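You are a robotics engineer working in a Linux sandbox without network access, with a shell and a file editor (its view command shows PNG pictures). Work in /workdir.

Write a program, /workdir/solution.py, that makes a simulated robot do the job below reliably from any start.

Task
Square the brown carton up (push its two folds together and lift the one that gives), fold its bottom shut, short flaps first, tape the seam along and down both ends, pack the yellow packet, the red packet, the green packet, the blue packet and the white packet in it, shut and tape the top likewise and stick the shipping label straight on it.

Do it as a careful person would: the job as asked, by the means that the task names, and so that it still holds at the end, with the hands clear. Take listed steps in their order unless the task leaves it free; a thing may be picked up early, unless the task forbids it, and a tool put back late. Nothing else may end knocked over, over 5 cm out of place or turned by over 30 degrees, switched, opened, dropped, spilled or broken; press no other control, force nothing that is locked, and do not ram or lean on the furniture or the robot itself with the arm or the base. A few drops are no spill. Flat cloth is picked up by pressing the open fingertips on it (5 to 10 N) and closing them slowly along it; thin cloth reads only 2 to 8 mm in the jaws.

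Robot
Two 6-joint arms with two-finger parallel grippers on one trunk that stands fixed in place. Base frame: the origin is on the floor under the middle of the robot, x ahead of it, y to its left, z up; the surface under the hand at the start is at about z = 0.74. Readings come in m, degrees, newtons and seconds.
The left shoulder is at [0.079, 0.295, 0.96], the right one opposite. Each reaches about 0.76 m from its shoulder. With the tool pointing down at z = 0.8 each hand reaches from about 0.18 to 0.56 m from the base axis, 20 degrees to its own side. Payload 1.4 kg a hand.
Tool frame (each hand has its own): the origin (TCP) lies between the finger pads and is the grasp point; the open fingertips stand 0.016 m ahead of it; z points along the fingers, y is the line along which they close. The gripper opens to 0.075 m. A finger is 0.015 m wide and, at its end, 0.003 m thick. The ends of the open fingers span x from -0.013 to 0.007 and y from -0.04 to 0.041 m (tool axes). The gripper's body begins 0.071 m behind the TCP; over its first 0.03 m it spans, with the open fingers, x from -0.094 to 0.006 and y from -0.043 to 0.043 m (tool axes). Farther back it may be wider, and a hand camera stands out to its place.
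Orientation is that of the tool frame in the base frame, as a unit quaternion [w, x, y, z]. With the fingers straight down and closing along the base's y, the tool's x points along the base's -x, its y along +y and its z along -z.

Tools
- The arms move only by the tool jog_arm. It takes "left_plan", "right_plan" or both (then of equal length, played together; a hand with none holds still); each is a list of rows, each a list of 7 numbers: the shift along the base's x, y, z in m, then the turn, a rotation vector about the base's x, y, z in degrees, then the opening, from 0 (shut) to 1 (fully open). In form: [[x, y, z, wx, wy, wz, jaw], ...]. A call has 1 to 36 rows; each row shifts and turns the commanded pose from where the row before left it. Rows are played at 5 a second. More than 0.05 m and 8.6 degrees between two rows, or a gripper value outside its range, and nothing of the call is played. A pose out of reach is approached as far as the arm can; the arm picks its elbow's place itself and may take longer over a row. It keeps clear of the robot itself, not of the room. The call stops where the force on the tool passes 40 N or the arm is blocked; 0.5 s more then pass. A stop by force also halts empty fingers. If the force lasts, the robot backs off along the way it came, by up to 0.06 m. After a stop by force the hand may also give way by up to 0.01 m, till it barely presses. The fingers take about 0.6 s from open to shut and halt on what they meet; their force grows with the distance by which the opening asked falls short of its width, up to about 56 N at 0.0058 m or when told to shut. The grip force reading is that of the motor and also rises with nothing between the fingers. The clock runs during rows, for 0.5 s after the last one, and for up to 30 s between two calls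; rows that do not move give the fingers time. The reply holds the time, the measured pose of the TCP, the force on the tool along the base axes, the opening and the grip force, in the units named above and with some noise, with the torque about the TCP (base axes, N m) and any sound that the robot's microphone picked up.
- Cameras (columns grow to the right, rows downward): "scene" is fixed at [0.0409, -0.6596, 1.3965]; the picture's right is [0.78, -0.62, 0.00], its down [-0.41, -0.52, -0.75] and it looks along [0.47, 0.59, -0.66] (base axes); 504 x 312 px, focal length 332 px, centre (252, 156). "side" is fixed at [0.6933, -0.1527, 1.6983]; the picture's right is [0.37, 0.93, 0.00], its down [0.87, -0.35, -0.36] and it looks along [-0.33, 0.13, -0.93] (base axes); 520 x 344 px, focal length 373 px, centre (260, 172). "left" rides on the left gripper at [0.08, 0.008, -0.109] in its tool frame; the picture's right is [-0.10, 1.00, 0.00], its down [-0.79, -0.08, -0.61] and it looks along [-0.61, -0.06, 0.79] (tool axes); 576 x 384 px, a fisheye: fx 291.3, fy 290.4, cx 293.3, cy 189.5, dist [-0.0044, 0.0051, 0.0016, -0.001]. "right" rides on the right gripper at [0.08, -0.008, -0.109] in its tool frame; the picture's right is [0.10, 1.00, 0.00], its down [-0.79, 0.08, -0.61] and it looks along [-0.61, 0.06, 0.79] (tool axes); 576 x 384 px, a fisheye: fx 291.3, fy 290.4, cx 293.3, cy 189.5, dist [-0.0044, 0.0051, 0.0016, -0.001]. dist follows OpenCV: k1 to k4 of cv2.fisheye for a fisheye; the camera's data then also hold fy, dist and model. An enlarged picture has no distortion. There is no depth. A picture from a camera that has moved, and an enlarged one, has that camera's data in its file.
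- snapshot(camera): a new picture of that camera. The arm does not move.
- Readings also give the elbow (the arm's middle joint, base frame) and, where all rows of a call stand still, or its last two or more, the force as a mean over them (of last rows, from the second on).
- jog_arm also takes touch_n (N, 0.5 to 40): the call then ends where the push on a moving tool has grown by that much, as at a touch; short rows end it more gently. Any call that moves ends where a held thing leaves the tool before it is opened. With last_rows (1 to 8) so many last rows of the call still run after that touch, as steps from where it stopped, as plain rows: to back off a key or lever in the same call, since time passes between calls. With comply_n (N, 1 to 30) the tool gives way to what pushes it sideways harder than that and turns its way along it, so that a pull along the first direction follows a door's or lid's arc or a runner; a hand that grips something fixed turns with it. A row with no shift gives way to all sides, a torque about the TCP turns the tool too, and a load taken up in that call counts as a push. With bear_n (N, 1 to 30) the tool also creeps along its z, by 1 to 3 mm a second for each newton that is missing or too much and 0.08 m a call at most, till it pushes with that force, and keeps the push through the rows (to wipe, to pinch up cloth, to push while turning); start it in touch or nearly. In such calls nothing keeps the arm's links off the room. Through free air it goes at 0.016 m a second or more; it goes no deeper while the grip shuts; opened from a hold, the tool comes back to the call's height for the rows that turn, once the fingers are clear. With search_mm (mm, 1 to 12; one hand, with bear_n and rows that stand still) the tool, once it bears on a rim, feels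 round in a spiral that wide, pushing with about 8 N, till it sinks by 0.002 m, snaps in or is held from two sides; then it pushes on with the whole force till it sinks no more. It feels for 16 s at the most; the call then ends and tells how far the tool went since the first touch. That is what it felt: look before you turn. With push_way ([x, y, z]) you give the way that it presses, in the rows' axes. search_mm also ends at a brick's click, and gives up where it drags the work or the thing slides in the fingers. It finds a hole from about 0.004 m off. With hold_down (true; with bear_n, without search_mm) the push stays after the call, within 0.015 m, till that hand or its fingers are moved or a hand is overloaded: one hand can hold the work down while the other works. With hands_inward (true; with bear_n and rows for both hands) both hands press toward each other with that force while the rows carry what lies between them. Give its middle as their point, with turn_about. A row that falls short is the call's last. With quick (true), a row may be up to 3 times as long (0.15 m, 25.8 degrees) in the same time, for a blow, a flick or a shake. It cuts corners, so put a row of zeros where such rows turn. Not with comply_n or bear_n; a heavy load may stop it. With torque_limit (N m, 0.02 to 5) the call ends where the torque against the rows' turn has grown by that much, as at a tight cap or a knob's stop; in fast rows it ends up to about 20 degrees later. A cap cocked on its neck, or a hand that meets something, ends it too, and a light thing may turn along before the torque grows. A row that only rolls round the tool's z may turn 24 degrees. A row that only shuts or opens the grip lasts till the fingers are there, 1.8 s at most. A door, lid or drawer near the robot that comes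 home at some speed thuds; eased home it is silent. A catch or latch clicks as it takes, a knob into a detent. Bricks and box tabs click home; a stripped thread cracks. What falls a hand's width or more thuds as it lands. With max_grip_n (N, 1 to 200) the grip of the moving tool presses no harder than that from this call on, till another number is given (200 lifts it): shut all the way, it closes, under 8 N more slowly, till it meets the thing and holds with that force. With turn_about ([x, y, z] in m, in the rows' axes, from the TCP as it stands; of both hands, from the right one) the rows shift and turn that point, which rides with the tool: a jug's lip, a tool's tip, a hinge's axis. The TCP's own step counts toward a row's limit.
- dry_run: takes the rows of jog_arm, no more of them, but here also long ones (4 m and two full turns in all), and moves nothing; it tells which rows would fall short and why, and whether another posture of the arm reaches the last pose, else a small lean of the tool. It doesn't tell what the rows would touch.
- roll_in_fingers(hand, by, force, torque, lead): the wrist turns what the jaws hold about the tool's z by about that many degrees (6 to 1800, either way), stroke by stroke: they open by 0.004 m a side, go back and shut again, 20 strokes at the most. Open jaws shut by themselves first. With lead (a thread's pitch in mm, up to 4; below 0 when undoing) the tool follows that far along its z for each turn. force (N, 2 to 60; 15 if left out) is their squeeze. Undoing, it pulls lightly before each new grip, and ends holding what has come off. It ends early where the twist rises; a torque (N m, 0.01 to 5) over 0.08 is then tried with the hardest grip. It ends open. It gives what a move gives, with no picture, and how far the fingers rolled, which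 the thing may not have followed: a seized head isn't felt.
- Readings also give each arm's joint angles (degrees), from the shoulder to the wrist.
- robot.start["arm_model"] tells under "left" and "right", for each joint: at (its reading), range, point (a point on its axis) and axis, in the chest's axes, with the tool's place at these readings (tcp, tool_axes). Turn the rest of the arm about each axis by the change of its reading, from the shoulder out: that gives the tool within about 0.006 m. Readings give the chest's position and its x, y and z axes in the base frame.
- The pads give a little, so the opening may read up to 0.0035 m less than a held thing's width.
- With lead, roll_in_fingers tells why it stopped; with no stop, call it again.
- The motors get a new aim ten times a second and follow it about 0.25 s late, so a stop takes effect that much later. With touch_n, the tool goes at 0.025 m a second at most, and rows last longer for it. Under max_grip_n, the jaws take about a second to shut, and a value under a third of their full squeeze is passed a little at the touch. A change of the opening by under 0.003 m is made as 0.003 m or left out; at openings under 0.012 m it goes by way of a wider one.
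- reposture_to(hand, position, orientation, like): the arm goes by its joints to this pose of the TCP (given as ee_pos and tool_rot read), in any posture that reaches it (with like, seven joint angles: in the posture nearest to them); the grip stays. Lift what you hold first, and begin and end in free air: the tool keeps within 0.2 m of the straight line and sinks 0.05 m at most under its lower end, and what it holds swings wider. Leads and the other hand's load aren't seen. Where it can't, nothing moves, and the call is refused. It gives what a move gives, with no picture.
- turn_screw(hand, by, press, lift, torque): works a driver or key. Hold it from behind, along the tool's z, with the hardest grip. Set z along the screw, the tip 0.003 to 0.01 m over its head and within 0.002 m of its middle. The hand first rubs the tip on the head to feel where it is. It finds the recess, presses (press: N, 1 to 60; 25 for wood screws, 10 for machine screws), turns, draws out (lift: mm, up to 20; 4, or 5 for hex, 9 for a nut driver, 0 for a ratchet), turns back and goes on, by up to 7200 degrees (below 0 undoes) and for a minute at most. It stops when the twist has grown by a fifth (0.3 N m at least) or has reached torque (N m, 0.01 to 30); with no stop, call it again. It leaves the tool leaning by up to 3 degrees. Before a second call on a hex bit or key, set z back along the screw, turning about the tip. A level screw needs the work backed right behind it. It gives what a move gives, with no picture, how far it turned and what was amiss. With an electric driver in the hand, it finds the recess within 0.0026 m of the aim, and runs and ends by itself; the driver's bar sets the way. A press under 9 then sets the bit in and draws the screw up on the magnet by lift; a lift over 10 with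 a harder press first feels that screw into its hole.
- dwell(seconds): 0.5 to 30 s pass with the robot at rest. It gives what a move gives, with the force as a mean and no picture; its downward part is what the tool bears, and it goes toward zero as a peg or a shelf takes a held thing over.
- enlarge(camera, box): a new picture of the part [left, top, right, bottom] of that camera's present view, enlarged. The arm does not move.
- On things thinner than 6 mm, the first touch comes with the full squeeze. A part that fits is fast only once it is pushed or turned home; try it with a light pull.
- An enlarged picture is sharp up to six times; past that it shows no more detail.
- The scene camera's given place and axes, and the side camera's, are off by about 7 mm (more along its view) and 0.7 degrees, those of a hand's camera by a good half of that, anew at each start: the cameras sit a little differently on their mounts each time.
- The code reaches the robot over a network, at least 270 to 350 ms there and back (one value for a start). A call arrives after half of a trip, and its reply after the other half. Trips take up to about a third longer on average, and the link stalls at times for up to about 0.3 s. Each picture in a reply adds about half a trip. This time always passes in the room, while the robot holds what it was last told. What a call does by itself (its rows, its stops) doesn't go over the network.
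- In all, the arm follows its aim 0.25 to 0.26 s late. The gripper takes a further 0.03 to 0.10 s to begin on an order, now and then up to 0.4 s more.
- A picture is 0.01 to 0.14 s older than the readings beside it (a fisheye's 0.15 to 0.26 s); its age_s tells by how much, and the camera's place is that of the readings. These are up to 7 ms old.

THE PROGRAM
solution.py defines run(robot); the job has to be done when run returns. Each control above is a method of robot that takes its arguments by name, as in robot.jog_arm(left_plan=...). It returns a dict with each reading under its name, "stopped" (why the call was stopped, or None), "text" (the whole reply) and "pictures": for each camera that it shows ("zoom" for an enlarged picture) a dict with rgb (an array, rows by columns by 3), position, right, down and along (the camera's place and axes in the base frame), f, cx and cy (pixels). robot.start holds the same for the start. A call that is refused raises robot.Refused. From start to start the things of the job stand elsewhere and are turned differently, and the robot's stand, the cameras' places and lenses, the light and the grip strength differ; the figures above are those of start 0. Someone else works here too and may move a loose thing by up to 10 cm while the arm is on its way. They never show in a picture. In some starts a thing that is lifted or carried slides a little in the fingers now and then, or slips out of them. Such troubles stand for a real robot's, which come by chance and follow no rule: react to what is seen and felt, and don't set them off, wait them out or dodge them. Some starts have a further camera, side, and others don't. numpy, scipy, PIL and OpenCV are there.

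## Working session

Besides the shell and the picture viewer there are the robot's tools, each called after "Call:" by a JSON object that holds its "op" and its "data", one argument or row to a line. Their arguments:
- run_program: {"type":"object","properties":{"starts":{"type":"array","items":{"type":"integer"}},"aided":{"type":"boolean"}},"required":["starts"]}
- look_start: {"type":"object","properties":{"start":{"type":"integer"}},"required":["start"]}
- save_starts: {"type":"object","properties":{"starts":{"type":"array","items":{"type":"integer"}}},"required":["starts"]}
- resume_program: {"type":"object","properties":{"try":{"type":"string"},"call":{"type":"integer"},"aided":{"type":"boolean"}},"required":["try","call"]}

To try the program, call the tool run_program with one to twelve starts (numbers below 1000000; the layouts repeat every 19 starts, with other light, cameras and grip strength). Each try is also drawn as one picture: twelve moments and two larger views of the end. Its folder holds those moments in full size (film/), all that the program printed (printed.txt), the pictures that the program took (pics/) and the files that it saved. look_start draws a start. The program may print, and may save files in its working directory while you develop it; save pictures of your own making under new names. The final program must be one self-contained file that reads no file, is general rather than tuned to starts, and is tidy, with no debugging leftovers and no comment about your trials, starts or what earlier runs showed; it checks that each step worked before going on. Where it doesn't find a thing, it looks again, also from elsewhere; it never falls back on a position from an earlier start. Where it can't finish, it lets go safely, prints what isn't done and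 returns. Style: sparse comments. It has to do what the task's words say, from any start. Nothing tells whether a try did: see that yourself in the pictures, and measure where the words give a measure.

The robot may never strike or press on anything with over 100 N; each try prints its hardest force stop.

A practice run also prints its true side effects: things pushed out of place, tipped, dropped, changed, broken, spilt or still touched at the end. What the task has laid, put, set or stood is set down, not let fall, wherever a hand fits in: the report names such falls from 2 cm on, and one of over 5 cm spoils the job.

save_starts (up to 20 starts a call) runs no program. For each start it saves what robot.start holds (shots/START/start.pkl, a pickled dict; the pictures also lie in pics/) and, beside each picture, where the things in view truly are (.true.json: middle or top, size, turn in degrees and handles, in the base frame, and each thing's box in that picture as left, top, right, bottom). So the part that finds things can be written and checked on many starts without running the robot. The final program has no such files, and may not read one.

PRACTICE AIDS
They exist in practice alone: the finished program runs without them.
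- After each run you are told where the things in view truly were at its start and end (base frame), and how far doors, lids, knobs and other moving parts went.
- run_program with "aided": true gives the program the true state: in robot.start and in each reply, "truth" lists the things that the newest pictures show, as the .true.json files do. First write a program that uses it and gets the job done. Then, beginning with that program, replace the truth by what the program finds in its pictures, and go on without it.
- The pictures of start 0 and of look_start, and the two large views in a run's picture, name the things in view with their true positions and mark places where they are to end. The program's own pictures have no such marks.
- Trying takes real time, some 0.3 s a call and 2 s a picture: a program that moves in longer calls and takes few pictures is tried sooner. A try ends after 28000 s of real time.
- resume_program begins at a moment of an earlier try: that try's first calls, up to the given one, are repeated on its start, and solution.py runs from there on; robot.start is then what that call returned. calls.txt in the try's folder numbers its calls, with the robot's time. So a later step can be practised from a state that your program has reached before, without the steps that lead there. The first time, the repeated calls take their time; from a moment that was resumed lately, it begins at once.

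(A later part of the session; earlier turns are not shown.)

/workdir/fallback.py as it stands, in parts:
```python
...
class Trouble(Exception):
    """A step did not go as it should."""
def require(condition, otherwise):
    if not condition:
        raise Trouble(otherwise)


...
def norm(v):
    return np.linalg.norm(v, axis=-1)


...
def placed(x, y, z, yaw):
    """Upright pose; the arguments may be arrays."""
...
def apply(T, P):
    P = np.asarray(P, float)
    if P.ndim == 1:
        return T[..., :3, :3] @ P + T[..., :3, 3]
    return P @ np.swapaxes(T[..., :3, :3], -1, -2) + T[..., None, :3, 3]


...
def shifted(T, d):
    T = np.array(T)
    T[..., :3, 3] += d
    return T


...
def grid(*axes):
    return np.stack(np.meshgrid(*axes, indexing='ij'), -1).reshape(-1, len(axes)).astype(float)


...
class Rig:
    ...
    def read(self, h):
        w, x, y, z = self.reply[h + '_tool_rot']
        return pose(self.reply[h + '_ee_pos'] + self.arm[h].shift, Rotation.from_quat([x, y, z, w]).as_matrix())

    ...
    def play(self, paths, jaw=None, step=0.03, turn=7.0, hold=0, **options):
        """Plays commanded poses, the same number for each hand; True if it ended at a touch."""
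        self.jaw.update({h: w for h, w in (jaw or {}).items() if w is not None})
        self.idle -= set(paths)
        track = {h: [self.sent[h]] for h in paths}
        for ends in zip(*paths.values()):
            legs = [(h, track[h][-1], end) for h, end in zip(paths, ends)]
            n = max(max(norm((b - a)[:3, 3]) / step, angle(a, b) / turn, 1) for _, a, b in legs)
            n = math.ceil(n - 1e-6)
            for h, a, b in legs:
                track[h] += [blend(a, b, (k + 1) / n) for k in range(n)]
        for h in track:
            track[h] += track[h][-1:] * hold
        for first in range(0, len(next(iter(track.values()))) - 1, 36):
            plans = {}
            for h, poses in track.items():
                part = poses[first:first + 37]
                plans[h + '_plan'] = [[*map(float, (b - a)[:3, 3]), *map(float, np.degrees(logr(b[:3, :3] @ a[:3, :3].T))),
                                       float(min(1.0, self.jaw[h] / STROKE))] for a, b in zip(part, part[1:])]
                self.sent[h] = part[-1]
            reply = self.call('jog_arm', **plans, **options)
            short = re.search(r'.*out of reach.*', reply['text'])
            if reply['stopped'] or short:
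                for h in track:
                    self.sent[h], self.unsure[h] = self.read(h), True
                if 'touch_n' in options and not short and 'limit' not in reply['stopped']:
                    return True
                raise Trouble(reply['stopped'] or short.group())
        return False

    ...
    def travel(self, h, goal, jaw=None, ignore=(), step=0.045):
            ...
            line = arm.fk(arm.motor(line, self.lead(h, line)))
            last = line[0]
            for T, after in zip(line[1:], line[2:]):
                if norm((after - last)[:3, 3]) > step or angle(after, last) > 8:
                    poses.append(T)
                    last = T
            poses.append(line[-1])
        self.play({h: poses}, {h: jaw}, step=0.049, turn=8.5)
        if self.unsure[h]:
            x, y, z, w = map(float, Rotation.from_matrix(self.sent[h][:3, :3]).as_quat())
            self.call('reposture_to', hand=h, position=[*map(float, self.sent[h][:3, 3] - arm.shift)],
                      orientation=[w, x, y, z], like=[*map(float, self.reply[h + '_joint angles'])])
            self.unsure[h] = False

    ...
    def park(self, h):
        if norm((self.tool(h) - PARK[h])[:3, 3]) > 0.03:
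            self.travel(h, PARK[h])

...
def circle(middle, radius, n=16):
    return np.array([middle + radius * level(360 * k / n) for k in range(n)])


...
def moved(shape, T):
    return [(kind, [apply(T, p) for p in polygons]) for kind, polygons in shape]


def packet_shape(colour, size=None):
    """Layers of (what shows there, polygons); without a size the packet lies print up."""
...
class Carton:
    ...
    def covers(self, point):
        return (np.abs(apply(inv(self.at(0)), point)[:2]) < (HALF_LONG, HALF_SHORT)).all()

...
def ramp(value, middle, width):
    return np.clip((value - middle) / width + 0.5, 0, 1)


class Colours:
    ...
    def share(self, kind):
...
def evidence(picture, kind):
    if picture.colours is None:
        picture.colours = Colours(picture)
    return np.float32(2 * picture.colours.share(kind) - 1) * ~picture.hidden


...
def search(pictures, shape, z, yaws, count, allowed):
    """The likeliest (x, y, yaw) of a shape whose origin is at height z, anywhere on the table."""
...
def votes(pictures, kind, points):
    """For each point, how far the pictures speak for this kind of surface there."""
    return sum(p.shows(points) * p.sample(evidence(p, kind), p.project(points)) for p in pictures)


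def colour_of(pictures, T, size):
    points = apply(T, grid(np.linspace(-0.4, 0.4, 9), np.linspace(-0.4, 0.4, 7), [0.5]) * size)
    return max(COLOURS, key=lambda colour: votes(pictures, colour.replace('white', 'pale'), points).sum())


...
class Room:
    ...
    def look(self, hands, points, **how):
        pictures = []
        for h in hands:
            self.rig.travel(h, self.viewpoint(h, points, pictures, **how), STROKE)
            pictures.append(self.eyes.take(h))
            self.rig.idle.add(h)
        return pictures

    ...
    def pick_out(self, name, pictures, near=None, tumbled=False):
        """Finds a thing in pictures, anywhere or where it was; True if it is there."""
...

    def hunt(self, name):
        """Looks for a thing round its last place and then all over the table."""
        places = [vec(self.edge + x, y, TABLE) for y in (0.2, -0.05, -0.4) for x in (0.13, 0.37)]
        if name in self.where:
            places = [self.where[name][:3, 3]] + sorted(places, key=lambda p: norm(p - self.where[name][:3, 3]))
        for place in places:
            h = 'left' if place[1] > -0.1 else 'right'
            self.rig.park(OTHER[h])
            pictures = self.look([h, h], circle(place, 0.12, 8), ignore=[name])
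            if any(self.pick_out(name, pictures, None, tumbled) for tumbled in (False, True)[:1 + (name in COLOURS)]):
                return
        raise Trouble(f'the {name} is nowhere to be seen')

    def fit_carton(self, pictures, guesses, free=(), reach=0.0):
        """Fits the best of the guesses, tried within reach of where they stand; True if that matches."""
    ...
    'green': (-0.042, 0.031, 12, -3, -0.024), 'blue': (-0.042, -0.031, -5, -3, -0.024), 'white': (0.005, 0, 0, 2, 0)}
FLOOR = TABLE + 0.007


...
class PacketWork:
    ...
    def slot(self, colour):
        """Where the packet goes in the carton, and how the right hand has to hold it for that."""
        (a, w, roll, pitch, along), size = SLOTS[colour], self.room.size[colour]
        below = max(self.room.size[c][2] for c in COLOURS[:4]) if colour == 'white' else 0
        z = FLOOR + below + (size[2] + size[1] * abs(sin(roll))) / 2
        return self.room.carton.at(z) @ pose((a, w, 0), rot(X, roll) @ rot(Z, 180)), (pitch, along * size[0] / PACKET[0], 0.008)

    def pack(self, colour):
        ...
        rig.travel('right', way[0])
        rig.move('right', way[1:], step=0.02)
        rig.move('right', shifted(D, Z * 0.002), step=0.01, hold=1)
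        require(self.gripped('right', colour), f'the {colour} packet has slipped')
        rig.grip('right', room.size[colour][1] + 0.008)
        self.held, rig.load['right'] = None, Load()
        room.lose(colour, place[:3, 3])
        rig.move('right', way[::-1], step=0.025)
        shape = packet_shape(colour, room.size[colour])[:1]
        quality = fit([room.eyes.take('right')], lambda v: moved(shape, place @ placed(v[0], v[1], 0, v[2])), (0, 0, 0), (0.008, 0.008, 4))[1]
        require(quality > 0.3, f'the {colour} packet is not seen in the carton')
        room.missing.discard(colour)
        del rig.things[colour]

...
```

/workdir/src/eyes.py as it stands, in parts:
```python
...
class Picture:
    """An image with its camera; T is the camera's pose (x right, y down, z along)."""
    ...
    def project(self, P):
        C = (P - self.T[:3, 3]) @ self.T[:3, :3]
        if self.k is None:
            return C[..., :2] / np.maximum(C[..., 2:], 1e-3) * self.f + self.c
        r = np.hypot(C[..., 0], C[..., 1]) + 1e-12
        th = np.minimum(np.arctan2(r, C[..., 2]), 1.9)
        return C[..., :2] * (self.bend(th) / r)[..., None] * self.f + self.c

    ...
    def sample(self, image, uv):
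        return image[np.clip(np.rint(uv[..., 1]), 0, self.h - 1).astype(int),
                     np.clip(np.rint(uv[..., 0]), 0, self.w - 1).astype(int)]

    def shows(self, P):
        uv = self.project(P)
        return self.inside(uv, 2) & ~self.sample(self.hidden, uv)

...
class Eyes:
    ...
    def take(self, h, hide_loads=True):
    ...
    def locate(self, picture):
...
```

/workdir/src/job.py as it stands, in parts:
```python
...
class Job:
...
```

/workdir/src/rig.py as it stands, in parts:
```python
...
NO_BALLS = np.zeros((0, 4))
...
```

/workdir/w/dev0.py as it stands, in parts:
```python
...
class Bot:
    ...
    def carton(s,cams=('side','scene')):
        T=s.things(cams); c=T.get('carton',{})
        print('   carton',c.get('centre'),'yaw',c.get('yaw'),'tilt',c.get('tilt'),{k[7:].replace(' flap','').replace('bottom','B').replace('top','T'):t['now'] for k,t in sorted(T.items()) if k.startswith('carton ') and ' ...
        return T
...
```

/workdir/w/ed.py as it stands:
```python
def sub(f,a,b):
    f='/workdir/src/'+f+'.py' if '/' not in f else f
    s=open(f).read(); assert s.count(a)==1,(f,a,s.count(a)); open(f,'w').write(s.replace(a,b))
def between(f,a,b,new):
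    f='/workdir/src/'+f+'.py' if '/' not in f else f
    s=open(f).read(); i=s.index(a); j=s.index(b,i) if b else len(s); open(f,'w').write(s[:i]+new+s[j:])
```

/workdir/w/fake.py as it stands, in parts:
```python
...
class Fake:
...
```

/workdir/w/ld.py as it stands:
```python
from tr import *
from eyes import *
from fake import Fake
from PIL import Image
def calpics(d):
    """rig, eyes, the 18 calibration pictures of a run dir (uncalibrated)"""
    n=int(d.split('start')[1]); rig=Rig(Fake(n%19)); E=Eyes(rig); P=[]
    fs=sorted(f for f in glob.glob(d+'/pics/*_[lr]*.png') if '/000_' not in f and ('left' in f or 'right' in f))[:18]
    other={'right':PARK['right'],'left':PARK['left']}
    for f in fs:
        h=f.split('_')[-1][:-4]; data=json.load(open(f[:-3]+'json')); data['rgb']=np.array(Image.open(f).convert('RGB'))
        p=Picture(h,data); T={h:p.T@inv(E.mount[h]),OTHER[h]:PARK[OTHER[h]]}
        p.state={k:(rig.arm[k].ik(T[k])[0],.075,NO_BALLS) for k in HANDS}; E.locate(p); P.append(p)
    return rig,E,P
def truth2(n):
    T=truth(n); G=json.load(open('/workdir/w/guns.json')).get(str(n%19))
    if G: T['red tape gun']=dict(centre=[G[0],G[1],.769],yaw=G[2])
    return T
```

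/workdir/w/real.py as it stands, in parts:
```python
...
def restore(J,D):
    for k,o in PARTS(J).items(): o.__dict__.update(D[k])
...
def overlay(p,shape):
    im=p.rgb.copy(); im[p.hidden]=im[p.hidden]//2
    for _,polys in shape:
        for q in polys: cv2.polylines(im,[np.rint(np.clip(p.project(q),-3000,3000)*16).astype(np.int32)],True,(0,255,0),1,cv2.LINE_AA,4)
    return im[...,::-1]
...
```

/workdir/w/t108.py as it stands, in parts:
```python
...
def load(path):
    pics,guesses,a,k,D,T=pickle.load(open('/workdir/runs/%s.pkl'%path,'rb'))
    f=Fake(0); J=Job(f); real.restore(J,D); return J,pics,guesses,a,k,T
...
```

```bash
cd /workdir; cat src/shapes.py; cat w/t110.py; cat w/real.py; cat w/stub.py
```

```text
from eyes import *

# ---------------------------------------------------------------- shapes

COLOURS = ('yellow', 'red', 'green', 'blue', 'white')
PACKET = vec(0.095, 0.05, 0.034)
HALF_LONG, HALF_SHORT, HALF_HIGH, SHUT, FLAP = 0.1238, 0.088, 0.0505, 0.053, 0.085
FLAT_SHEAR = 87
LABEL, FEEDER = vec(0.076, 0.114), vec(0.12, 0.118, 0.075)
ROLL, ROLLER = vec(0.035, 0.009, 0), vec(0.139, -0.05, 0)
GUN_BOXES = (((0.035, 0.009, 0), (0.106, 0.106, 0.058)), ((-0.087, -0.017, -0.003), (0.134, 0.024, 0.052)),
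             ((0.118, -0.036, 0), (0.07, 0.055, 0.058)))


def rectangle(x0, x1, y0, y1, z):
    return np.array([(x0, y0, z), (x1, y0, z), (x1, y1, z), (x0, y1, z)])


def circle(middle, radius, n=16):
    return np.array([middle + radius * level(360 * k / n) for k in range(n)])


def traced(corners, n):
    """A polygon with n points to each edge, so that it bends with the fisheye."""
    s = (np.arange(n) / n)[:, None]
    return (corners[:, None] * (1 - s) + np.roll(corners, -1, 0)[:, None] * s).reshape(-1, 3)


def prism(top, height, n=3):
    low = top - Z * height
    sides = [np.array([top[k - 1], top[k], low[k], low[k - 1]]) for k in range(len(top))]
    return [traced(p, n) for p in [top] + sides]


def block(size, middle=np.zeros(3), n=3):
    x, y, z = np.asarray(size) / 2
    return prism(rectangle(-x, x, -y, y, z) + middle, 2 * z, n)


def moved(shape, T):
    return [(kind, [apply(T, p) for p in polygons]) for kind, polygons in shape]


def packet_shape(colour, size=None):
    """Layers of (what shows there, polygons); without a size the packet lies print up."""
    body = block(PACKET if size is None else size)
    layers = [(colour + ' top', body[:1])] + ([] if colour == 'white' else [(colour + ' side', body)])
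    if size is None:
        stripe = traced(rectangle(-0.0475, 0.0475, -0.025, -0.014, 0.017), 3)
        layers += [('red' if colour in ('yellow', 'white') else 'white', [stripe]),
                   ('disc', [circle(vec(-0.03, 0.006, 0.017), 0.013)])]
    return layers


@dataclass(frozen=True)
class Carton:
    """Lying, its upper end faces the robot. The angles are those of the upper end's flaps."""
    x: float
    y: float
    yaw: float
    shear: float = 0
    standing: bool = False
    floored: bool = False
    near: float = 0
    far: float = 0
    ends: float = 0

    @property
    def deep(self):
        return SHUT if self.floored else HALF_HIGH + FLAP

    def at(self, z):
        return placed(self.x, self.y, z, self.yaw)

    def rim(self):
        return self.at(TABLE + self.deep + SHUT)

    def covers(self, point):
        return (np.abs(apply(inv(self.at(0)), point)[:2]) < (HALF_LONG, HALF_SHORT)).all()

    def frame(self):
        if self.standing:
            return self.at(TABLE + self.deep)
        return self.at(TABLE + 0.004 + (HALF_SHORT - 0.004) * cos(self.shear)) @ pose(R=rot(X, 90))

    def plates(self):
        less = 0.0046 * abs(sin(self.shear))
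        end, side = (HALF_LONG - less) * X, (HALF_SHORT - less) * vec(sin(self.shear), cos(self.shear), 0)
        corners = [-end - side, end - side, end + side, side - end]
        plates = []
        for k, upper in enumerate((self.near, self.ends, self.far, self.ends)):
            a, b = corners[k], corners[(k + 1) % 4]
            along = unit(b - a)
            inward = vec(-along[1], along[0], 0)
            plates.append(np.array([a, b, b, a]) + np.outer((1, 1, -1, -1), Z * HALF_HIGH))
            for up, bent in ((1, upper), (-1, 90 * self.floored)):
                foot = np.array([a + along * 0.004, b - along * 0.004]) + Z * up * HALF_HIGH
                plates.append(np.vstack([foot, foot[::-1] + FLAP * (Z * up * cos(bent) + inward * sin(bent))]))
        return apply(self.frame(), np.vstack(plates)).reshape(-1, 4, 3)

    def shape(self):
        return moved(FLAT_SHAPE, self.at(TABLE)) if self.shear > 80 else [('card', [traced(p, 6) for p in self.plates()])]

    def boxes(self):
        return [Box(pose(p.mean(0), tool(p[3] - p[0], p[1] - p[0])), (norm(p[1] - p[0]), 0.004, norm(p[3] - p[0])))
                for p in self.plates()]


FLAT_SHAPE = [('card', prism(rectangle(-0.2025, 0.2025, -0.134, 0.134, 0.012), 0.012, 8))]
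GUN_SHAPE = [('handle', [circle(ROLL + Z * 0.027, 0.037)] + block((0.13, 0.02, 0.034), vec(-0.089, -0.017, 0))),
             ('roll', prism(circle(ROLL + Z * 0.024, 0.053), 0.048, 1))]
HUB_SHAPE = [('handle', [circle(ROLL + Z * 0.027, 0.037, 40)])]
LABEL_SHAPE = [('paper', [traced(rectangle(-0.038, 0.038, -0.057, 0.057, 0), 4)]),
               ('feeder', [traced(rectangle(-0.056, 0.056, -0.022, 0.079, 0), 4)])]
LEAFLET_SLOPE = pose(R=rot(Y, -60))
from sim import *
import real,json,glob,re
def state(d,step):
    t=float(re.search(r'== step %d .* t(\d+)'%step,open(d+'/log.txt').read()).group(1)); S=d.split('start')[1]
    f=min(glob.glob('/workdir/states/%s/*.pkl'%S),key=lambda f:abs(float(f.split('/')[-1][:-4])-t)); k,n,first,D=pickle.load(open(f,'rb'))
    F=Fake(0); F.start=first; J=Job(F); real.restore(J,D); return J
def pic(J,d,n,opening=.058):
    f=glob.glob(d+'/pics/%03d_*.json'%n)[0]; h=f.split('_')[-1][:-5]; j=json.load(open(f)); j['rgb']=cv2.imread(f[:-4]+'png')[...,::-1]
    p=Picture(h,j); E=J.room.eyes; a=J.rig.arm[h]; p.state={h:(a.ik(shifted(p.T@inv(E.drawn[h]),a.shift))[0],opening,NO_BALLS)}; E.locate(p); return p
if __name__=='__main__':
  ims=[]
  for S in (19,20,21,22,23,30,33,34,35,36):
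    d='/workdir/runs/103_start%d'%S; log=open(d+'/log.txt').read(); J=state(d,13); row=[]
    ends=[int(re.search(r'== step %d .* call (\d+)'%k,log).group(1))-1 if '== step %d '%k in log else int(re.search(r'not seen in the carton.*call (\d+)',log).group(1)) for k in range(10,15)]
    P=[pic(J,d,n) for n in ends]
    for k,c in enumerate(COLOURS):
        place=J.packets.slot(c)[0]; place=J.room.carton.at(place[2,3])@inv(J.room.carton.at(0))@placed(*place[:2,3],0,J.room.carton.yaw); place[2,3]=(FLOOR+.017+.034*(c=='white'))
        pts=apply(place,grid(np.linspace(-.4,.4,9),np.linspace(-.4,.4,7),[.5])*PACKET)
        v=[votes([p],c.replace('white','pale'),pts).mean() for p in (P[k],P[k-1] if k else P[k])]; row.append('%s %.2f/%.2f'%(c[0],*v))
    print(S,*row)
    if S in(23,33): ims.append(real.overlay(P[4],moved(packet_shape('white')[:1],place))[:300,130:450]); ims.append(np.dstack([np.uint8(127+127*evidence(P[4],'white top'))]*3)[:300,130:450])
  cv2.imwrite('/tmp/a.jpg',np.hstack(ims))
"""dev harness: runs the job's steps on the simulator, logs belief against truth, saves states for resume"""
from hz import *
import job as jobm, room as roomm, traceback
from job import *
S=os.getcwd().split('start')[-1]
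PARTS=lambda J:dict(job=J,rig=J.rig,room=J.room,eyes=J.room.eyes,carton=J.carton,packets=J.packets,tape=J.tape,label=J.label)
REFS=('robot','rig','room','eyes','packets','tape','label')
def dump(J): return {k:{a:b for a,b in o.__dict__.items() if a not in REFS and a!='views' and not(k=='job' and a=='carton') and not callable(b)} for k,o in PARTS(J).items()}
def restore(J,D):
    for k,o in PARTS(J).items(): o.__dict__.update(D[k])
def fresh(r,since=8): return {k:t for k,t in r.truth.items() if t['at']>=r.time-since}
def cartonerr(r,c,since=8):
    T=fresh(r,since); P=c.plates().mean(1)[::3]; d=[]; s=''
    for k,t in T.items():
        if k=='brown carton' or (k.startswith('brown carton') and k.endswith('wall')):
            e=P-vec(*t['centre']); d.append(e[norm(e).argmin()])
    if d: s+='err%s'%(1000*np.mean(d,0)).round().astype(int)
    if 'brown carton' in T: s+=' dyaw%.1f tilt%s'%(wrap(c.yaw-T['brown carton']['yaw'],180),T['brown carton'].get('tilt'))
    return s+' '+' '.join('%s=%d'%(k[13:].replace(' flap','').replace(' bottom','B').replace(' top','T').replace(' wall','W').replace('ight','').replace('eft','').replace('ront','').replace('ack',''),round(t['now'])) for k,t in sorted(T.items()) if k.startswith('brown carton ') and 'now' in t and abs(t['now'])>2)
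def cs(c): return '(%.3f %.3f %.0f sh%.0f %s%s e%.0f n%.0f f%.0f)'%(c.x,c.y,c.yaw,c.shear,'S' if c.standing else 'L','F' if c.floored else '',c.ends,c.near,c.far)
NAMES={'gun':'red tape gun','label':'shipping label',**{c:c+' packet' for c in COLOURS}}
def thingerr(r,name,T,since=8):
    t=fresh(r,since).get(NAMES[name])
    return 'err%s dyaw%.1f'%((1000*(T[:3,3]-vec(*t['centre']))).round().astype(int),wrap(heading(T[:,0])-t['yaw'],180))+(' tilt%s'%t['tilt'] if t.get('tilt') else '') if t else 'no truth'
def overlay(p,shape):
    im=p.rgb.copy(); im[p.hidden]=im[p.hidden]//2
    for _,polys in shape:
        for q in polys: cv2.polylines(im,[np.rint(np.clip(p.project(q),-3000,3000)*16).astype(np.int32)],True,(0,255,0),1,cv2.LINE_AA,4)
    return im[...,::-1]
def bare(pics):
    import copy; out=[copy.copy(p) for p in pics]
    for p in out: p.colours=None
    return out
def spy(J,r):
    R=J.room; fc=R.fit_carton; po=R.pick_out
    if not hasattr(roomm,'fit0'): roomm.fit0=roomm.fit
    def rfit(*a,**k): v=roomm.fit0(*a,**k); R.quality=v[1]; return v
    roomm.fit=rfit
    def fit_carton(pictures,guesses,*a,**k):
        t0=time.process_time(); ok=fc(pictures,guesses,*a,**k); c=R.carton
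        print('  #%d fit %s q%.2f'%(r.n,ok,R.quality),cs(c),cartonerr(r,c,60 if len(pictures)>4 else 12),'cpu%.1f'%(time.process_time()-t0))
        cv2.imwrite('fit%d.jpg'%r.n,np.hstack([overlay(p,c.shape()) for p in pictures[-3:]]))
        pickle.dump((bare(pictures),guesses,a,k,dump(J),fresh(r,12)),open('fit%d.pkl'%r.n,'wb'))
        return ok
    def pick_out(name,pictures,*a,**k):
        ok=po(name,pictures,*a,**k)
        print('  #%d see %s %s'%(r.n,name,ok),R.where[name][:2,3].round(3) if ok else '',thingerr(r,name,R.where[name],90 if len(pictures)>4 else 8) if ok else '')
        if len(pictures)<5: pickle.dump((bare(pictures),name,a,k,dump(J),fresh(r,12)),open('see%d.pkl'%r.n,'wb'))
        return ok
    R.fit_carton,R.pick_out=fit_carton,pick_out
    import things as th
    if not hasattr(th,'fit0'): th.fit0=th.fit
    def fit(*a,**k):
        v=th.fit0(*a,**k)
        if len(a[2])==3: print('   fit3',np.round(v[0],3),'q%.2f'%v[1])
        return v
    th.fit=fit
    ot=R.on_top
    def on_top(*a): v=ot(*a); print('   on_top',a[0],'%.2f'%v); return v
    R.on_top=on_top; R.__dict__.setdefault('views',[])
    tp=J.tape; sg=tp.sight; sk=tp.stroke
    def sight(*a):
        try: sg(*a)
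        finally: d=tp.grasp@inv(TAPING); print('   sight droop %.1f'%np.degrees(-logr(d[:3,:3])[1]),'shift',(1000*(tp.grasp-TAPING)[:3,3]).round(1))
    def stroke(name,*a,**k): v=sk(name,*a,**k); roller(J,name+' ['+v+']'); return v
    tp.sight,tp.stroke=sight,stroke
def glance(r,tag):
    ims=[snap(r,c).rgb for c in r.cams]; cv2.imwrite('step_%s.jpg'%tag,np.hstack([i[:312] for i in ims])[...,::-1])
def nearstate(t):
    f=min(glob.glob('/workdir/states/%s/*.pkl'%S),key=lambda f:abs(float(f.split('/')[-1][:-4])-t)); print('state',f,t); return f
def roller(J,tag=''):
    rig=J.rig; G=inv(J.room.carton.rim())@rig.tool('right')@inv(J.tape.grasp); p=apply(G,ROLLER)*1000; F=rig.force('right')@J.room.carton.rim()[:3,:3]
    print('      roller %s a%.0f w%.0f z%.0f lean%.0f side%.0f yaw%.0f F%s tq%s o%.4f'%(tag,*p,np.degrees(np.arctan2(G[0,0],-G[2,0])),np.degrees(np.arcsin(G[2,2])),np.degrees(np.arcsin(G[0,2])),F.round(),(vec(*rig.reply['right_wrist_torque'])@J.room.carton.rim()[:3,:3]).round(2),rig.opening('right')))
def begin(robot,limit=5400):
    r=Shim(robot,limit); os.makedirs('/workdir/states/'+S,exist_ok=True)
    if 'arm_model' in r.start and r.time<1: r.first=dict(r.start); J=Job(r); k=0
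    else:
        if 'time_s' not in r.start: raise SystemExit('no time in start')
        k,r.n,r.first,D=pickle.load(open(nearstate(r.time),'rb')); r.start=r.first; J=Job(r); restore(J,D)
    r.cams=[c for c in('side','scene') if c in r.first['pictures']]
    spy(J,r); return r,J,k
def mark(r,J,k,tag=''):
    J.rig.call('dwell',seconds=.5)
    pickle.dump((k,r.n,r.first,dump(J)),open('/workdir/states/%s/%.1f.pkl'%(S,r.time),'wb')); print('== step %d %s call %d t%.0f'%(k,tag,r.n,r.time))
def go(robot,upto=99,tries=1,hook=None):
    r,J,k0=begin(robot)
    if hook: hook(r,J)
    steps=J.steps()
    for k in range(k0,min(upto+1,len(steps))):
        what,step,*a=steps[k]
        if k>k0: mark(r,J,k,what)
        left=[tries(k) if callable(tries) else tries]
        def logged(f):
            def g(*a):
                if left[0]<=0: raise Trouble('no tries left')
                try: f(*a)
                except Trouble as e:
                    left[0]-=1
                    print('!! TROUBLE',what,':',e,[l.name+':%d'%l.lineno for l in traceback.extract_tb(e.__traceback__)[1:]],'call',r.n); glance(r,'trouble%d'%r.n)
                    for h in HANDS: show(J.rig,h)
                    raise
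            return g
        jobm.print=lambda *a:None
        ok=J.attempt(what,logged(step),*a,mend=logged(J.recover))
        glance(r,k)
        if J.room.carton and k>2: print('   now',cs(J.room.carton),cartonerr(r,J.room.carton,3))
        if k==0 and ok: R=J.room; print('   edge %.3f right %.3f wood %.3f leaflet'%(R.edge,R.right_edge,R.wood),J.rig.things['leaflet'][0].T[:2,3].round(2),'agree',R.eyes.agreeing.astype(int)); pickle.dump(dump(J),open('/workdir/states/survey%d.pkl'%(int(S)%19),'wb'))
        if not ok: print('STOPPED at step',k); return r,J
    mark(r,J,k+1,'end'); return r,J
def chatty(r,J,truth=True):
    p=J.rig.play
    def play(paths,*a,**k):
        try: return p(paths,*a,**k)
        finally:
            s=''
            for h in paths:
                T=J.rig.tool(h); e=(J.rig.read(h)-J.rig.sent[h])[:3,3]*1000
                s+=' %s%s e%s %.0f° F%s'%(h[0],apply(T,FINGERTIP).round(3),e.round().astype(int),angle(J.rig.read(h),J.rig.sent[h]),J.rig.force(h).round().astype(int))
            if truth and (len(paths)>1 or truth>1): snap(r,r.cams[0]); s+=' '+' '.join(x for x in cartonerr(r,J.room.carton,.1).split() if '=' in x or 'tilt' in x)
            print('    #%d'%r.n,s)
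    J.rig.play=play
import sys; sys.path.insert(0,'/workdir/w')
from real import *
def hook(r,J):
    w=J.rig.weigh
    def weigh(h,T): w(h,T); print('   weight %.2f'%J.rig.load[h].weight)
    J.rig.weigh=weigh
def run(robot): go(robot,18,4,hook)
```

```bash
cd /workdir; d=runs/103_start23; sed -n '640,660p' $d/calls.txt | cut -c1-150; ls $d/pics | tail -8; ls $d/pics | wc -l; grep -c snapshot $d/calls.txt; grep -n -A12 '== step 13' $d/log.txt | cut -c1-200
```

```text
640 1259.9 s snapshot
641 1260.5 s snapshot
642 1261.0 s snapshot
643 1262.6 s dwell
644 1266.1 s jog_arm
645 1268.2 s jog_arm
646 1269.5 s dwell
647 1269.9 s snapshot
648 1272.6 s jog_arm
649 1276.6 s jog_arm
650 1278.1 s jog_arm
651 1280.4 s jog_arm
652 1282.7 s jog_arm
653 1284.5 s jog_arm
654 1285.8 s jog_arm
655 1289.2 s jog_arm
656 1296.0 s jog_arm
657 1297.3 s dwell
658 1297.6 s snapshot
659 1299.1 s dwell
660 1299.5 s snapshot
809_side.json
809_side.png
810_scene.json
810_scene.png
811_side.json
811_side.png
812_scene.json
812_scene.png
486
239
81:== step 13 packing the white packet call 643 t1263
82-  #647 see white True [0.404 0.349] err[-1 -2  0] dyaw-0.4
83-  #660 see white True [0.399 0.101] err[-2 -1  0] dyaw0.4
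84-   fit3 [ 0.009 -0.     0.287] q0.28
85-!! TROUBLE packing the white packet : the white packet is not seen in the carton ['pack:82', 'pack:179', 'require:26'] call 670
86-   t1325 l p[0.27  0.469 1.001] e[1. 0. 1.] er0.9 F[ 1.5  0.5 -0.8] o0.0716 g0 q[-36   5  95  80  90 -35]
87-   t1325 r p[ 0.43  -0.17   0.971] e[-3.  3. -4.] er0.7 F[-3.7 -1.5 -2.2] o0.0576 g0 q[15 31 67 81 91 55]
88-  #685 fit True q0.80 (0.432 -0.169 -40 sh0 SF e0 n0 f0) err[2 1 1] dyaw1.4 tilt90 bW=92 fB=90 lB=90 lW=88 rW=88 cpu0.1
89-  #692 see white False  
90-  #692 see white False  
91-  #711 see white False  
92-  #711 see white False  
93-  #724 see white False  
```

```bash
cd /workdir; cat > w/t110.py <<'E'
from sim import *
import real,json,glob,re
def state(d,step):
    t=float(re.search(r'== step %d .* t(\d+)'%step,open(d+'/log.txt').read()).group(1)); S=d.split('start')[1]
    f=min(glob.glob('/workdir/states/%s/*.pkl'%S),key=lambda f:abs(float(f.split('/')[-1][:-4])-t)); k,n,first,D=pickle.load(open(f,'rb'))
    F=Fake(0); F.start=first; J=Job(F); real.restore(J,D); return J
def picfiles(d):
    calls=[int(l.split()[0]) for l in open(d+'/calls.txt') if 'snapshot' in l]
    fs=sorted((f for f in glob.glob(d+'/pics/*.json') if not f.split('/')[-1].startswith('000') and 'true' not in f),key=lambda f:int(f.split('/')[-1].split('_')[0]))
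    return dict(zip(calls,fs))
def pic(J,d,n,opening=.058):
    F=picfiles(d); n=max(k for k in F if k<=n and F[k].split('_')[-1][:-5] in HANDS); f=F[n]
    h=f.split('_')[-1][:-5]; j=json.load(open(f)); j['rgb']=cv2.imread(f[:-4]+'png')[...,::-1]
    p=Picture(h,j); E=J.room.eyes; a=J.rig.arm[h]; p.state={h:(a.ik(shifted(p.T@inv(E.drawn[h]),a.shift))[0],opening,NO_BALLS)}; E.locate(p); return p
if __name__=='__main__':
  ims=[]
  for S in (19,20,21,22,23,30,33,34,35,36):
    d='/workdir/runs/103_start%d'%S; log=open(d+'/log.txt').read(); J=state(d,13); row=[]
    ends=[int(re.search(r'== step %d .* call (\d+)'%k,log).group(1))-1 if '== step %d '%k in log else int(re.search(r'not seen in the carton.*call (\d+)',log).group(1)) for k in range(10,15)]
    P=[pic(J,d,n) for n in ends]
    for k,c in enumerate(COLOURS):
        place=J.packets.slot(c)[0]; place=J.room.carton.at(place[2,3])@inv(J.room.carton.at(0))@placed(*place[:2,3],0,J.room.carton.yaw); 
        place=placed(*J.packets.slot(c)[0][:2,3],FLOOR+.017+.034*(c=='white'),J.room.carton.yaw)
        pts=apply(place,grid(np.linspace(-.4,.4,9),np.linspace(-.4,.4,7),[.5])*PACKET)
        v=[votes([p],c.replace('white','pale'),pts).mean() for p in (P[k],P[k-1] if k else P[k])]; row.append('%s %.2f/%.2f'%(c[0],*v))
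    print(S,*row)
    if S in(23,33,19): ims.append(np.vstack([real.overlay(P[4],moved(packet_shape('white')[:1],place))[:300,130:450],np.dstack([np.uint8(127+127*evidence(P[4],'white top'))]*3)[:300,130:450]]))
  cv2.imwrite('/tmp/a.jpg',np.hstack(ims))
E
cd w; rm -f /tmp/a.jpg; timeout 300 python3 t110.py; sed -n 1,215p ../src/eyes.py | grep -n -A22 'def take'
```

```text
19 y -0.02/-0.02 r 0.24/-0.92 g 0.28/0.00 b 0.00/-1.00 w 0.24/-0.85
20 y 0.15/0.15 r 0.06/-0.94 g 0.00/0.00 b -0.16/-1.00 w -0.05/-0.63
21 y -0.04/-0.04 r 0.07/-0.94 g 0.22/0.00 b -0.11/-1.00 w 0.16/-0.52
22 y 0.16/0.16 r 0.07/-0.95 g 0.12/0.00 b -0.14/-1.00 w 0.34/-0.79
23 y 0.14/0.14 r -0.08/-1.00 g 0.06/-0.03 b -0.22/-1.00 w 0.20/-0.84
30 y 0.32/0.32 r 0.08/-1.00 g 0.26/0.00 b -0.07/-1.00 w 0.33/-0.87
33 y 0.13/0.13 r 0.19/-0.95 g -0.06/0.00 b -0.17/-1.00 w 0.28/-0.73
34 y 0.25/0.25 r 0.03/-0.89 g -0.07/0.00 b -0.18/-1.00 w 0.39/-0.58
35 y 0.19/0.19 r 0.19/-0.89 g 0.10/0.00 b -0.05/-1.00 w 0.36/-0.74
36 y -0.07/-0.07 r 0.13/-1.00 g 0.01/0.00 b 0.03/-1.00 w 0.25/-0.68
99:    def take(self, h, hide_loads=True):
100-        rig = self.rig
101-        for _ in range(4):
102-            rig.call('dwell', seconds=0.5)
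103-            picture, read = Picture(h, rig.call('snapshot', camera=h)['pictures'][h]), {k: rig.read(k) for k in HANDS}
104-            read[h] = shifted(picture.T @ inv(self.drawn[h]), rig.arm[h].shift)
105-            if angle(read[h], rig.read(h)) < 0.25 and norm((read[h] - rig.read(h))[:3, 3]) < 0.001:
106-                break
107-        picture.state = {k: (rig.arm[k].ik(read[k])[0], rig.opening(k), rig.load[k].balls if hide_loads else NO_BALLS) for k in HANDS}
108-        self.locate(picture)
109-        return picture
110-
111-    def locate(self, picture):
112-        groups, n = [], len(FINGER_BALLS)
113-        for h, (q, opening, load) in picture.state.items():
114-            arm, own = self.rig.arm[h], picture.name == h
115-            if own:
116-                picture.T = arm.fk(arm.true(q)) @ self.mount[h]
117-            B = arm.balls(arm.true(q), np.vstack([hand_balls(opening), load])) + (0, 0, 0, 0.003 if own else 0.008)
118-            hand = B[15 + 2 * n:]
119-            groups += [B[k:k + 2] for k in range(14)] + [B[15:15 + n], B[15 + n:15 + 2 * n], hand[:10], hand[9:11]]
120-            groups += [hand[k:k + 1] for k in range(15, len(hand))] + ([] if own else [hand[10:15]])
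121-        picture.hide(groups)
```

View /tmp/a.jpg

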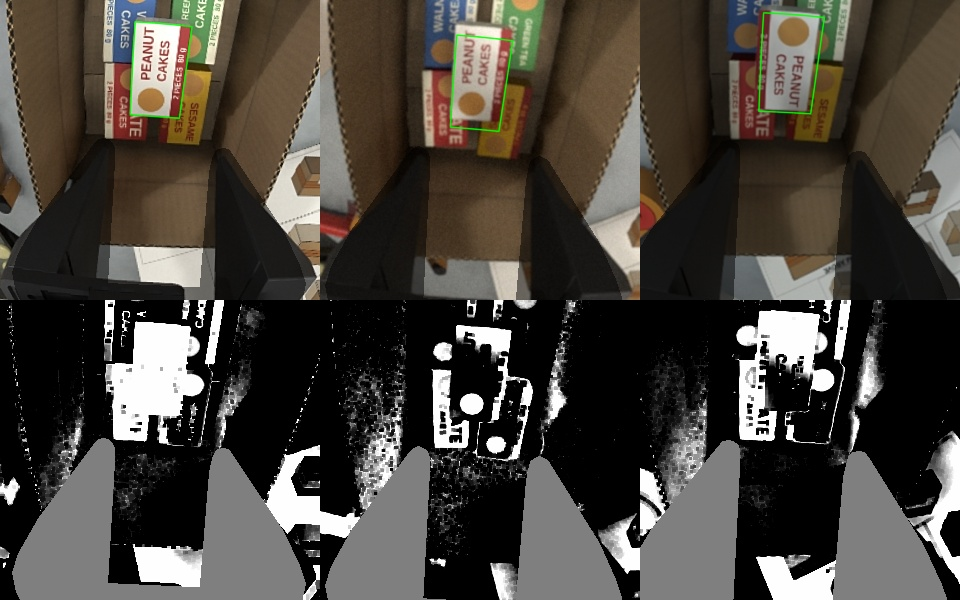

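```bash
cd /workdir; cat > w/t111.py <<'E'
from t110 import *
def best(c,P,carton,own=None):
    a,w,yaw,layer=grid(np.linspace(-.07,.07,15),np.linspace(-.05,.05,11),(0,45,90,135),(0.5,1.5)).T
    places=carton.at(FLOOR)@placed(a,w,layer*PACKET[2],yaw)
    pts=apply(places,grid(np.linspace(-.4,.4,9),np.linspace(-.4,.4,7),[.5])*PACKET)
    kind=c.replace('white','pale')
    p=P[0]; sh=p.shows(pts)
    v=(sh*(p.sample(evidence(p,kind),p.project(pts))+1)/2).mean(-1)
    return v.max()
for S in (19,20,21,22,23,30,33,34,35,36):
    d='/workdir/runs/103_start%d'%S; log=open(d+'/log.txt').read(); J=state(d,13); row=[]
    ends=[int(re.search(r'== step %d .* call (\d+)'%k,log).group(1))-1 if '== step %d '%k in log else int(re.search(r'not seen in the carton.*call (\d+)',log).group(1)) for k in range(10,15)]
    P=[pic(J,d,n) for n in ends]
    for k,c in enumerate(COLOURS):
        row.append('%s %.2f/%.2f'%(c[0],best(c,[P[k]],J.room.carton),max([best(c,[p],J.room.carton) for p in P[:k]],default=0)))
    print(S,*row)
E
cd w; timeout 300 python3 t111.py; grep -h -E "has moved|not where it was" ../runs/{095,098,103}*/log.txt | cut -c1-120; for d in ../runs/103_*; do echo $d $(grep -E "see .* False" $d/log.txt | head -3 | tr '\n' ' '); done
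```

```text
19 y 0.52/0.00 r 0.64/0.19 g 0.68/0.00 b 0.51/0.00 w 0.76/0.47
20 y 0.57/0.00 r 0.50/0.16 g 0.68/0.00 b 0.55/0.00 w 0.83/0.50
21 y 0.63/0.00 r 0.62/0.16 g 0.68/0.00 b 0.45/0.00 w 0.84/0.63
22 y 0.56/0.00 r 0.55/0.14 g 0.67/0.00 b 0.47/0.00 w 0.70/0.44
23 y 0.59/0.00 r 0.51/0.15 g 0.63/0.00 b 0.43/0.00 w 0.84/0.65
30 y 0.69/0.00 r 0.56/0.14 g 0.74/0.00 b 0.47/0.00 w 0.75/0.52
33 y 0.59/0.00 r 0.55/0.12 g 0.60/0.00 b 0.38/0.00 w 0.75/0.47
34 y 0.57/0.00 r 0.46/0.11 g 0.64/0.00 b 0.47/0.00 w 0.83/0.55
35 y 0.56/0.00 r 0.56/0.12 g 0.67/0.00 b 0.43/0.00 w 0.78/0.49
36 y 0.52/0.00 r 0.57/0.16 g 0.61/0.00 b 0.49/0.00 w 0.77/0.65
!! TROUBLE making room : the white packet has moved ['make_room:49', 'clear_away:125', 'move:104', 'pick:59', 'require:2
!! TROUBLE making room : the white packet has moved ['make_room:49', 'clear_away:119', 'move:104', 'pick:59', 'require:2
!! TROUBLE making room : the white packet has moved ['make_room:52', 'clear_away:131', 'move:107', 'pick:62', 'require:2
!! TROUBLE making room : the white is not where it was ['make_room:52', 'clear_away:131', 'move:107', 'pick:61', 'check:
!! TROUBLE making room : the white packet has moved ['make_room:52', 'clear_away:131', 'move:107', 'pick:62', 'require:2
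!! TROUBLE making room : the white packet has moved ['make_room:53', 'clear_away:133', 'fetch:120', 'move:109', 'pick:64
../runs/103_start19
../runs/103_start20
../runs/103_start21
../runs/103_start22
../runs/103_start23 #692 see white False #692 see white False #711 see white False
../runs/103_start26
../runs/103_start30
../runs/103_start33 #669 see white False #669 see white False #676 see white False
../runs/103_start34
../runs/103_start35
../runs/103_start36 #104 see blue False
../runs/103_start37
```

```bash
cd /workdir; cat > w/t111.py <<'E'
from t110 import *
def best(c,P,carton,own=None):
    a,w,yaw,layer=grid(np.linspace(-.07,.07,15),np.linspace(-.04,.04,9),(0,45,90,135),(1.5,)).T
    places=carton.at(FLOOR)@placed(a,w,layer*PACKET[2],yaw)
    pts=apply(places,grid(np.linspace(-.4,.4,9),np.linspace(-.4,.4,7),[.5])*PACKET)
    p=P[0]; sh=p.shows(pts); evidence(p,'pale'); C=p.colours
    out=[]
    for m in (C.share('pale'),C.share('pale')*ramp(C.light,.25,.1),C.share('pale')*ramp(C.light,.35,.1),ramp(-C.strength,-.3,.1)*ramp(C.light,.3,.1)):
        out.append((sh*p.sample(np.float32(m),p.project(pts))).mean(-1).max())
    return np.array(out)
for S in (19,20,21,22,23,30,33,34,35,36):
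    d='/workdir/runs/103_start%d'%S; log=open(d+'/log.txt').read(); J=state(d,13); row=[]
    ends=[int(re.search(r'== step %d .* call (\d+)'%k,log).group(1))-1 if '== step %d '%k in log else int(re.search(r'not seen in the carton.*call (\d+)',log).group(1)) for k in range(10,15)]
    P=[pic(J,d,n) for n in ends]
    print(S,best('white',[P[4]],J.room.carton).round(2),best('white',[P[3]],J.room.carton).round(2))
E
cd w; timeout 300 python3 t111.py
```

```text
19 [0.74 0.74 0.74 0.77] [0.4  0.4  0.4  0.49]
20 [0.72 0.72 0.72 0.8 ] [0.43 0.43 0.42 0.51]
21 [0.79 0.79 0.79 0.83] [0.58 0.58 0.57 0.69]
22 [0.69 0.69 0.69 0.73] [0.43 0.43 0.42 0.52]
23 [0.8  0.8  0.8  0.85] [0.65 0.64 0.62 0.73]
30 [0.7  0.7  0.7  0.73] [0.52 0.52 0.51 0.57]
33 [0.72 0.72 0.72 0.74] [0.4  0.39 0.36 0.48]
34 [0.71 0.71 0.71 0.77] [0.47 0.47 0.47 0.62]
35 [0.67 0.67 0.67 0.71] [0.42 0.42 0.42 0.53]
36 [0.77 0.77 0.77 0.8 ] [0.49 0.49 0.47 0.62]
```

```bash
cd /workdir/w; cat > /tmp/e.py <<'E'
from ed import *
sub('sight','''def colour_of(pictures, T, size):
    points = apply(T, grid(np.linspace(-0.4, 0.4, 9), np.linspace(-0.4, 0.4, 7), [0.5]) * size)
    return max(COLOURS, key=lambda colour: votes(pictures, colour.replace('white', 'pale'), points).sum())
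''','''def coloured(picture, colour, T, size):
    """The share of a packet's top at T that shows this colour."""
    points = apply(T, grid(np.linspace(-0.4, 0.4, 9), np.linspace(-0.4, 0.4, 7), [0.5]) * size)
    return (votes([picture], colour.replace('white', 'pale'), points) + picture.shows(points)).mean(-1) / 2


def colour_of(pictures, T, size):
    return max(COLOURS, key=lambda colour: sum(coloured(p, colour, T, size) for p in pictures))
''')
sub('things','''        shape = packet_shape(colour, room.size[colour])[:1]
        quality = fit([room.eyes.take('right')], lambda v: moved(shape, place @ placed(v[0], v[1], 0, v[2])), (0, 0, 0), (0.008, 0.008, 4))[1]
        require(quality > 0.3, f'the {colour} packet is not seen in the carton')
''','''        require(coloured(room.eyes.take('right'), colour, place, room.size[colour]) > 0.25, f'the {colour} packet is not seen in the carton')
''')
sub('things','''FLOOR = TABLE + 0.007
''','')
sub('shapes','''FLAT_SHEAR = 87
''','''FLAT_SHEAR, FLOOR = 87, TABLE + 0.007
''')
between('room','''    def hunt(self, name):''','''    def fit_carton(''','''    def in_carton(self, colour, pictures):
        """Finds a packet that lies in the open carton."""
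        a, w, layer, yaw = grid(np.linspace(-0.07, 0.07, 15), np.linspace(-0.04, 0.04, 9), (0.5, 1.5), range(0, 180, 45)).T
        places = self.carton.at(FLOOR) @ placed(a, w, layer * PACKET[2], yaw)
        shares = np.max([coloured(p, colour, places, PACKET) for p in pictures], 0)
        if shares.max() < (0.6 if colour == 'white' else 0.3):
            return False
        self.put(colour, places[shares.argmax()])
        self.missing.discard(colour)
        return True

    def hunt(self, name):
        """Looks for a thing round its last place, in the carton and then all over the table."""
        inside = name in COLOURS and self.carton and self.carton.standing and self.carton.floored
        places = [vec(self.edge + x, y, TABLE) for y in (0.2, -0.05, -0.4) for x in (0.13, 0.37)]
        if name in self.where:
            last = self.where[name][:3, 3]
            places = [last] + ([self.carton.at(FLOOR)[:3, 3]] if inside else []) + sorted(places, key=lambda p: norm(p - last))
        for place in places:
            h, within = 'left' if place[1] > -0.1 else 'right', inside and self.carton.covers(place)
            self.rig.park(OTHER[h])
            pictures = self.look([h, h], circle(place, 0.07 if within else 0.12, 8), ignore=[name])
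            if within and self.in_carton(name, pictures):
                return
            if any(self.pick_out(name, pictures, None, tumbled) for tumbled in (False, True)[:1 + (name in COLOURS)]):
                return
        raise Trouble(f'the {name} is nowhere to be seen')

''')
sub('rig','''                for h in track:
                    self.sent[h], self.unsure[h] = self.read(h), True
''','''                for h in HANDS:
                    self.sent[h], self.unsure[h] = self.read(h), True
''')
sub('rig','''        if self.unsure[h]:
''','''        if self.unsure[h] or norm((self.read(h) - self.sent[h])[:3, 3]) > 0.03:
''')
E
python3 /tmp/e.py 2>&1 || PYTHONPATH=. python3 /tmp/e.py; grep -n touch_n ../src/*.py | cut -c1-170; cd ..; ./lc 103_start26 '== step 6' 40 230
```

```text
Traceback (most recent call last):
  File "/tmp/e.py", line 1, in <module>
    from ed import *
ModuleNotFoundError: No module named 'ed'
../src/rig.py:112:                if 'touch_n' in options and not short and 'limit' not in reply['stopped']:
== step 6 taping the bottom call 300 t574
 #303 see gun True [ 0.309 -0.587] err[ 5 -6 0] dyaw0.8
 sight droop 0.4 shift [0.6 0. 1. ]
!! TROUBLE taping the bottom : stopped in row 13 (right hand): the held thing left the tool; the commanded pose is now the measured one ['seal:79', 'tape:348', 'travel:235', 'play:114'] call 311
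 t593 l p[ 0.343 -0.131 0.944] e[ 15. -17. 27.] er6.8 F[-1.1 0.8 6.5] o0.0550 g0 q[59 38 63 52 99 16]
 t593 r p[ 0.49 -0.593 0.938] e[0. 0. 0.] er0.0 F[-0.8 0.1 -0.7] o0.0000 g38 q[-46 34 86 23 58 49]
 #330 fit True q0.83 (0.414 -0.200 -39 sh0 S e90 n52 f56) err[ 6 -5 -1] dyaw1.1 bB=53 fB=53 lB=89 rB=89
 #337 see gun True [ 0.5 -0.699] err[ 1 -5 0] dyaw1.2
 #355 fit True q0.75 (0.394 -0.158 -38 sh0 S e90 n52 f56) err[ 6 -5 -1] dyaw-0.3 bB=49 fB=53 lB=89 rB=89
!! TROUBLE taping the bottom : there is no room to move the tape gun ['seal:78', 'fold:73', 'bring:284', 'first_that_fits:14', 'require:26'] call 355
 t678 l p[ 0.31 -0.086 1.067] e[ 16. -18. 25.] er6.8 F[-3.1 3. -2.2] o0.0750 g0 q[51 20 66 69 87 79]
 t678 r p[ 0.375 -0.306 1.023] e[-0. -1. -1.] er1.2 F[ 2.4 -2.5 -0.4] o0.0750 g0 q[-30 1 120 53 35 87]
 #371 fit True q0.78 (0.391 -0.157 -38 sh0 S e90 n55 f60) err[ 4 -4 -1] dyaw-0.4 bB=49 fB=53 lB=89 rB=89
!! TROUBLE taping the bottom : there is no room to move the tape gun ['seal:78', 'fold:73', 'bring:284', 'first_that_fits:14', 'require:26'] call 371
 t704 l p[ 0.403 -0.034 1.057] e[ 14. -13. 19.] er6.6 F[-4. 1.6 -1.1] o0.0750 g0 q[26 21 84 45 45 80]
 t704 r p[ 0.334 -0.298 1.046] e[ 0. -2. -0.] er0.7 F[-0.8 0.2 -2.6] o0.0750 g0 q[ -2 1 89 79 76 -30]
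 #387 fit True q0.81 (0.391 -0.156 -38 sh0 S e90 n53 f50) err[ 3 -4 -1] dyaw-0.4 bB=49 fB=53 lB=89 rB=89
!! TROUBLE taping the bottom : there is no room to move the tape gun ['seal:78', 'fold:73', 'bring:284', 'first_that_fits:14', 'require:26'] call 387
 t728 l p[0.402 0.048 1.091] e[ 14. -16. 22.] er6.7 F[-2.4 0.6 -0.6] o0.0750 g0 q[15 15 84 61 40 76]
 t728 r p[ 0.398 -0.322 1.059] e[-3. -0. -2.] er0.6 F[ 5.2 -3.3 3.4] o0.0750 g0 q[-25 4 98 75 52 110]
 now (0.391 -0.156 -38 sh0 S e90 n53 f50) err[ 3 -4 -1] dyaw-0.4 bB=49 fB=53 lB=89 rB=89 
STOPPED at step 6
```

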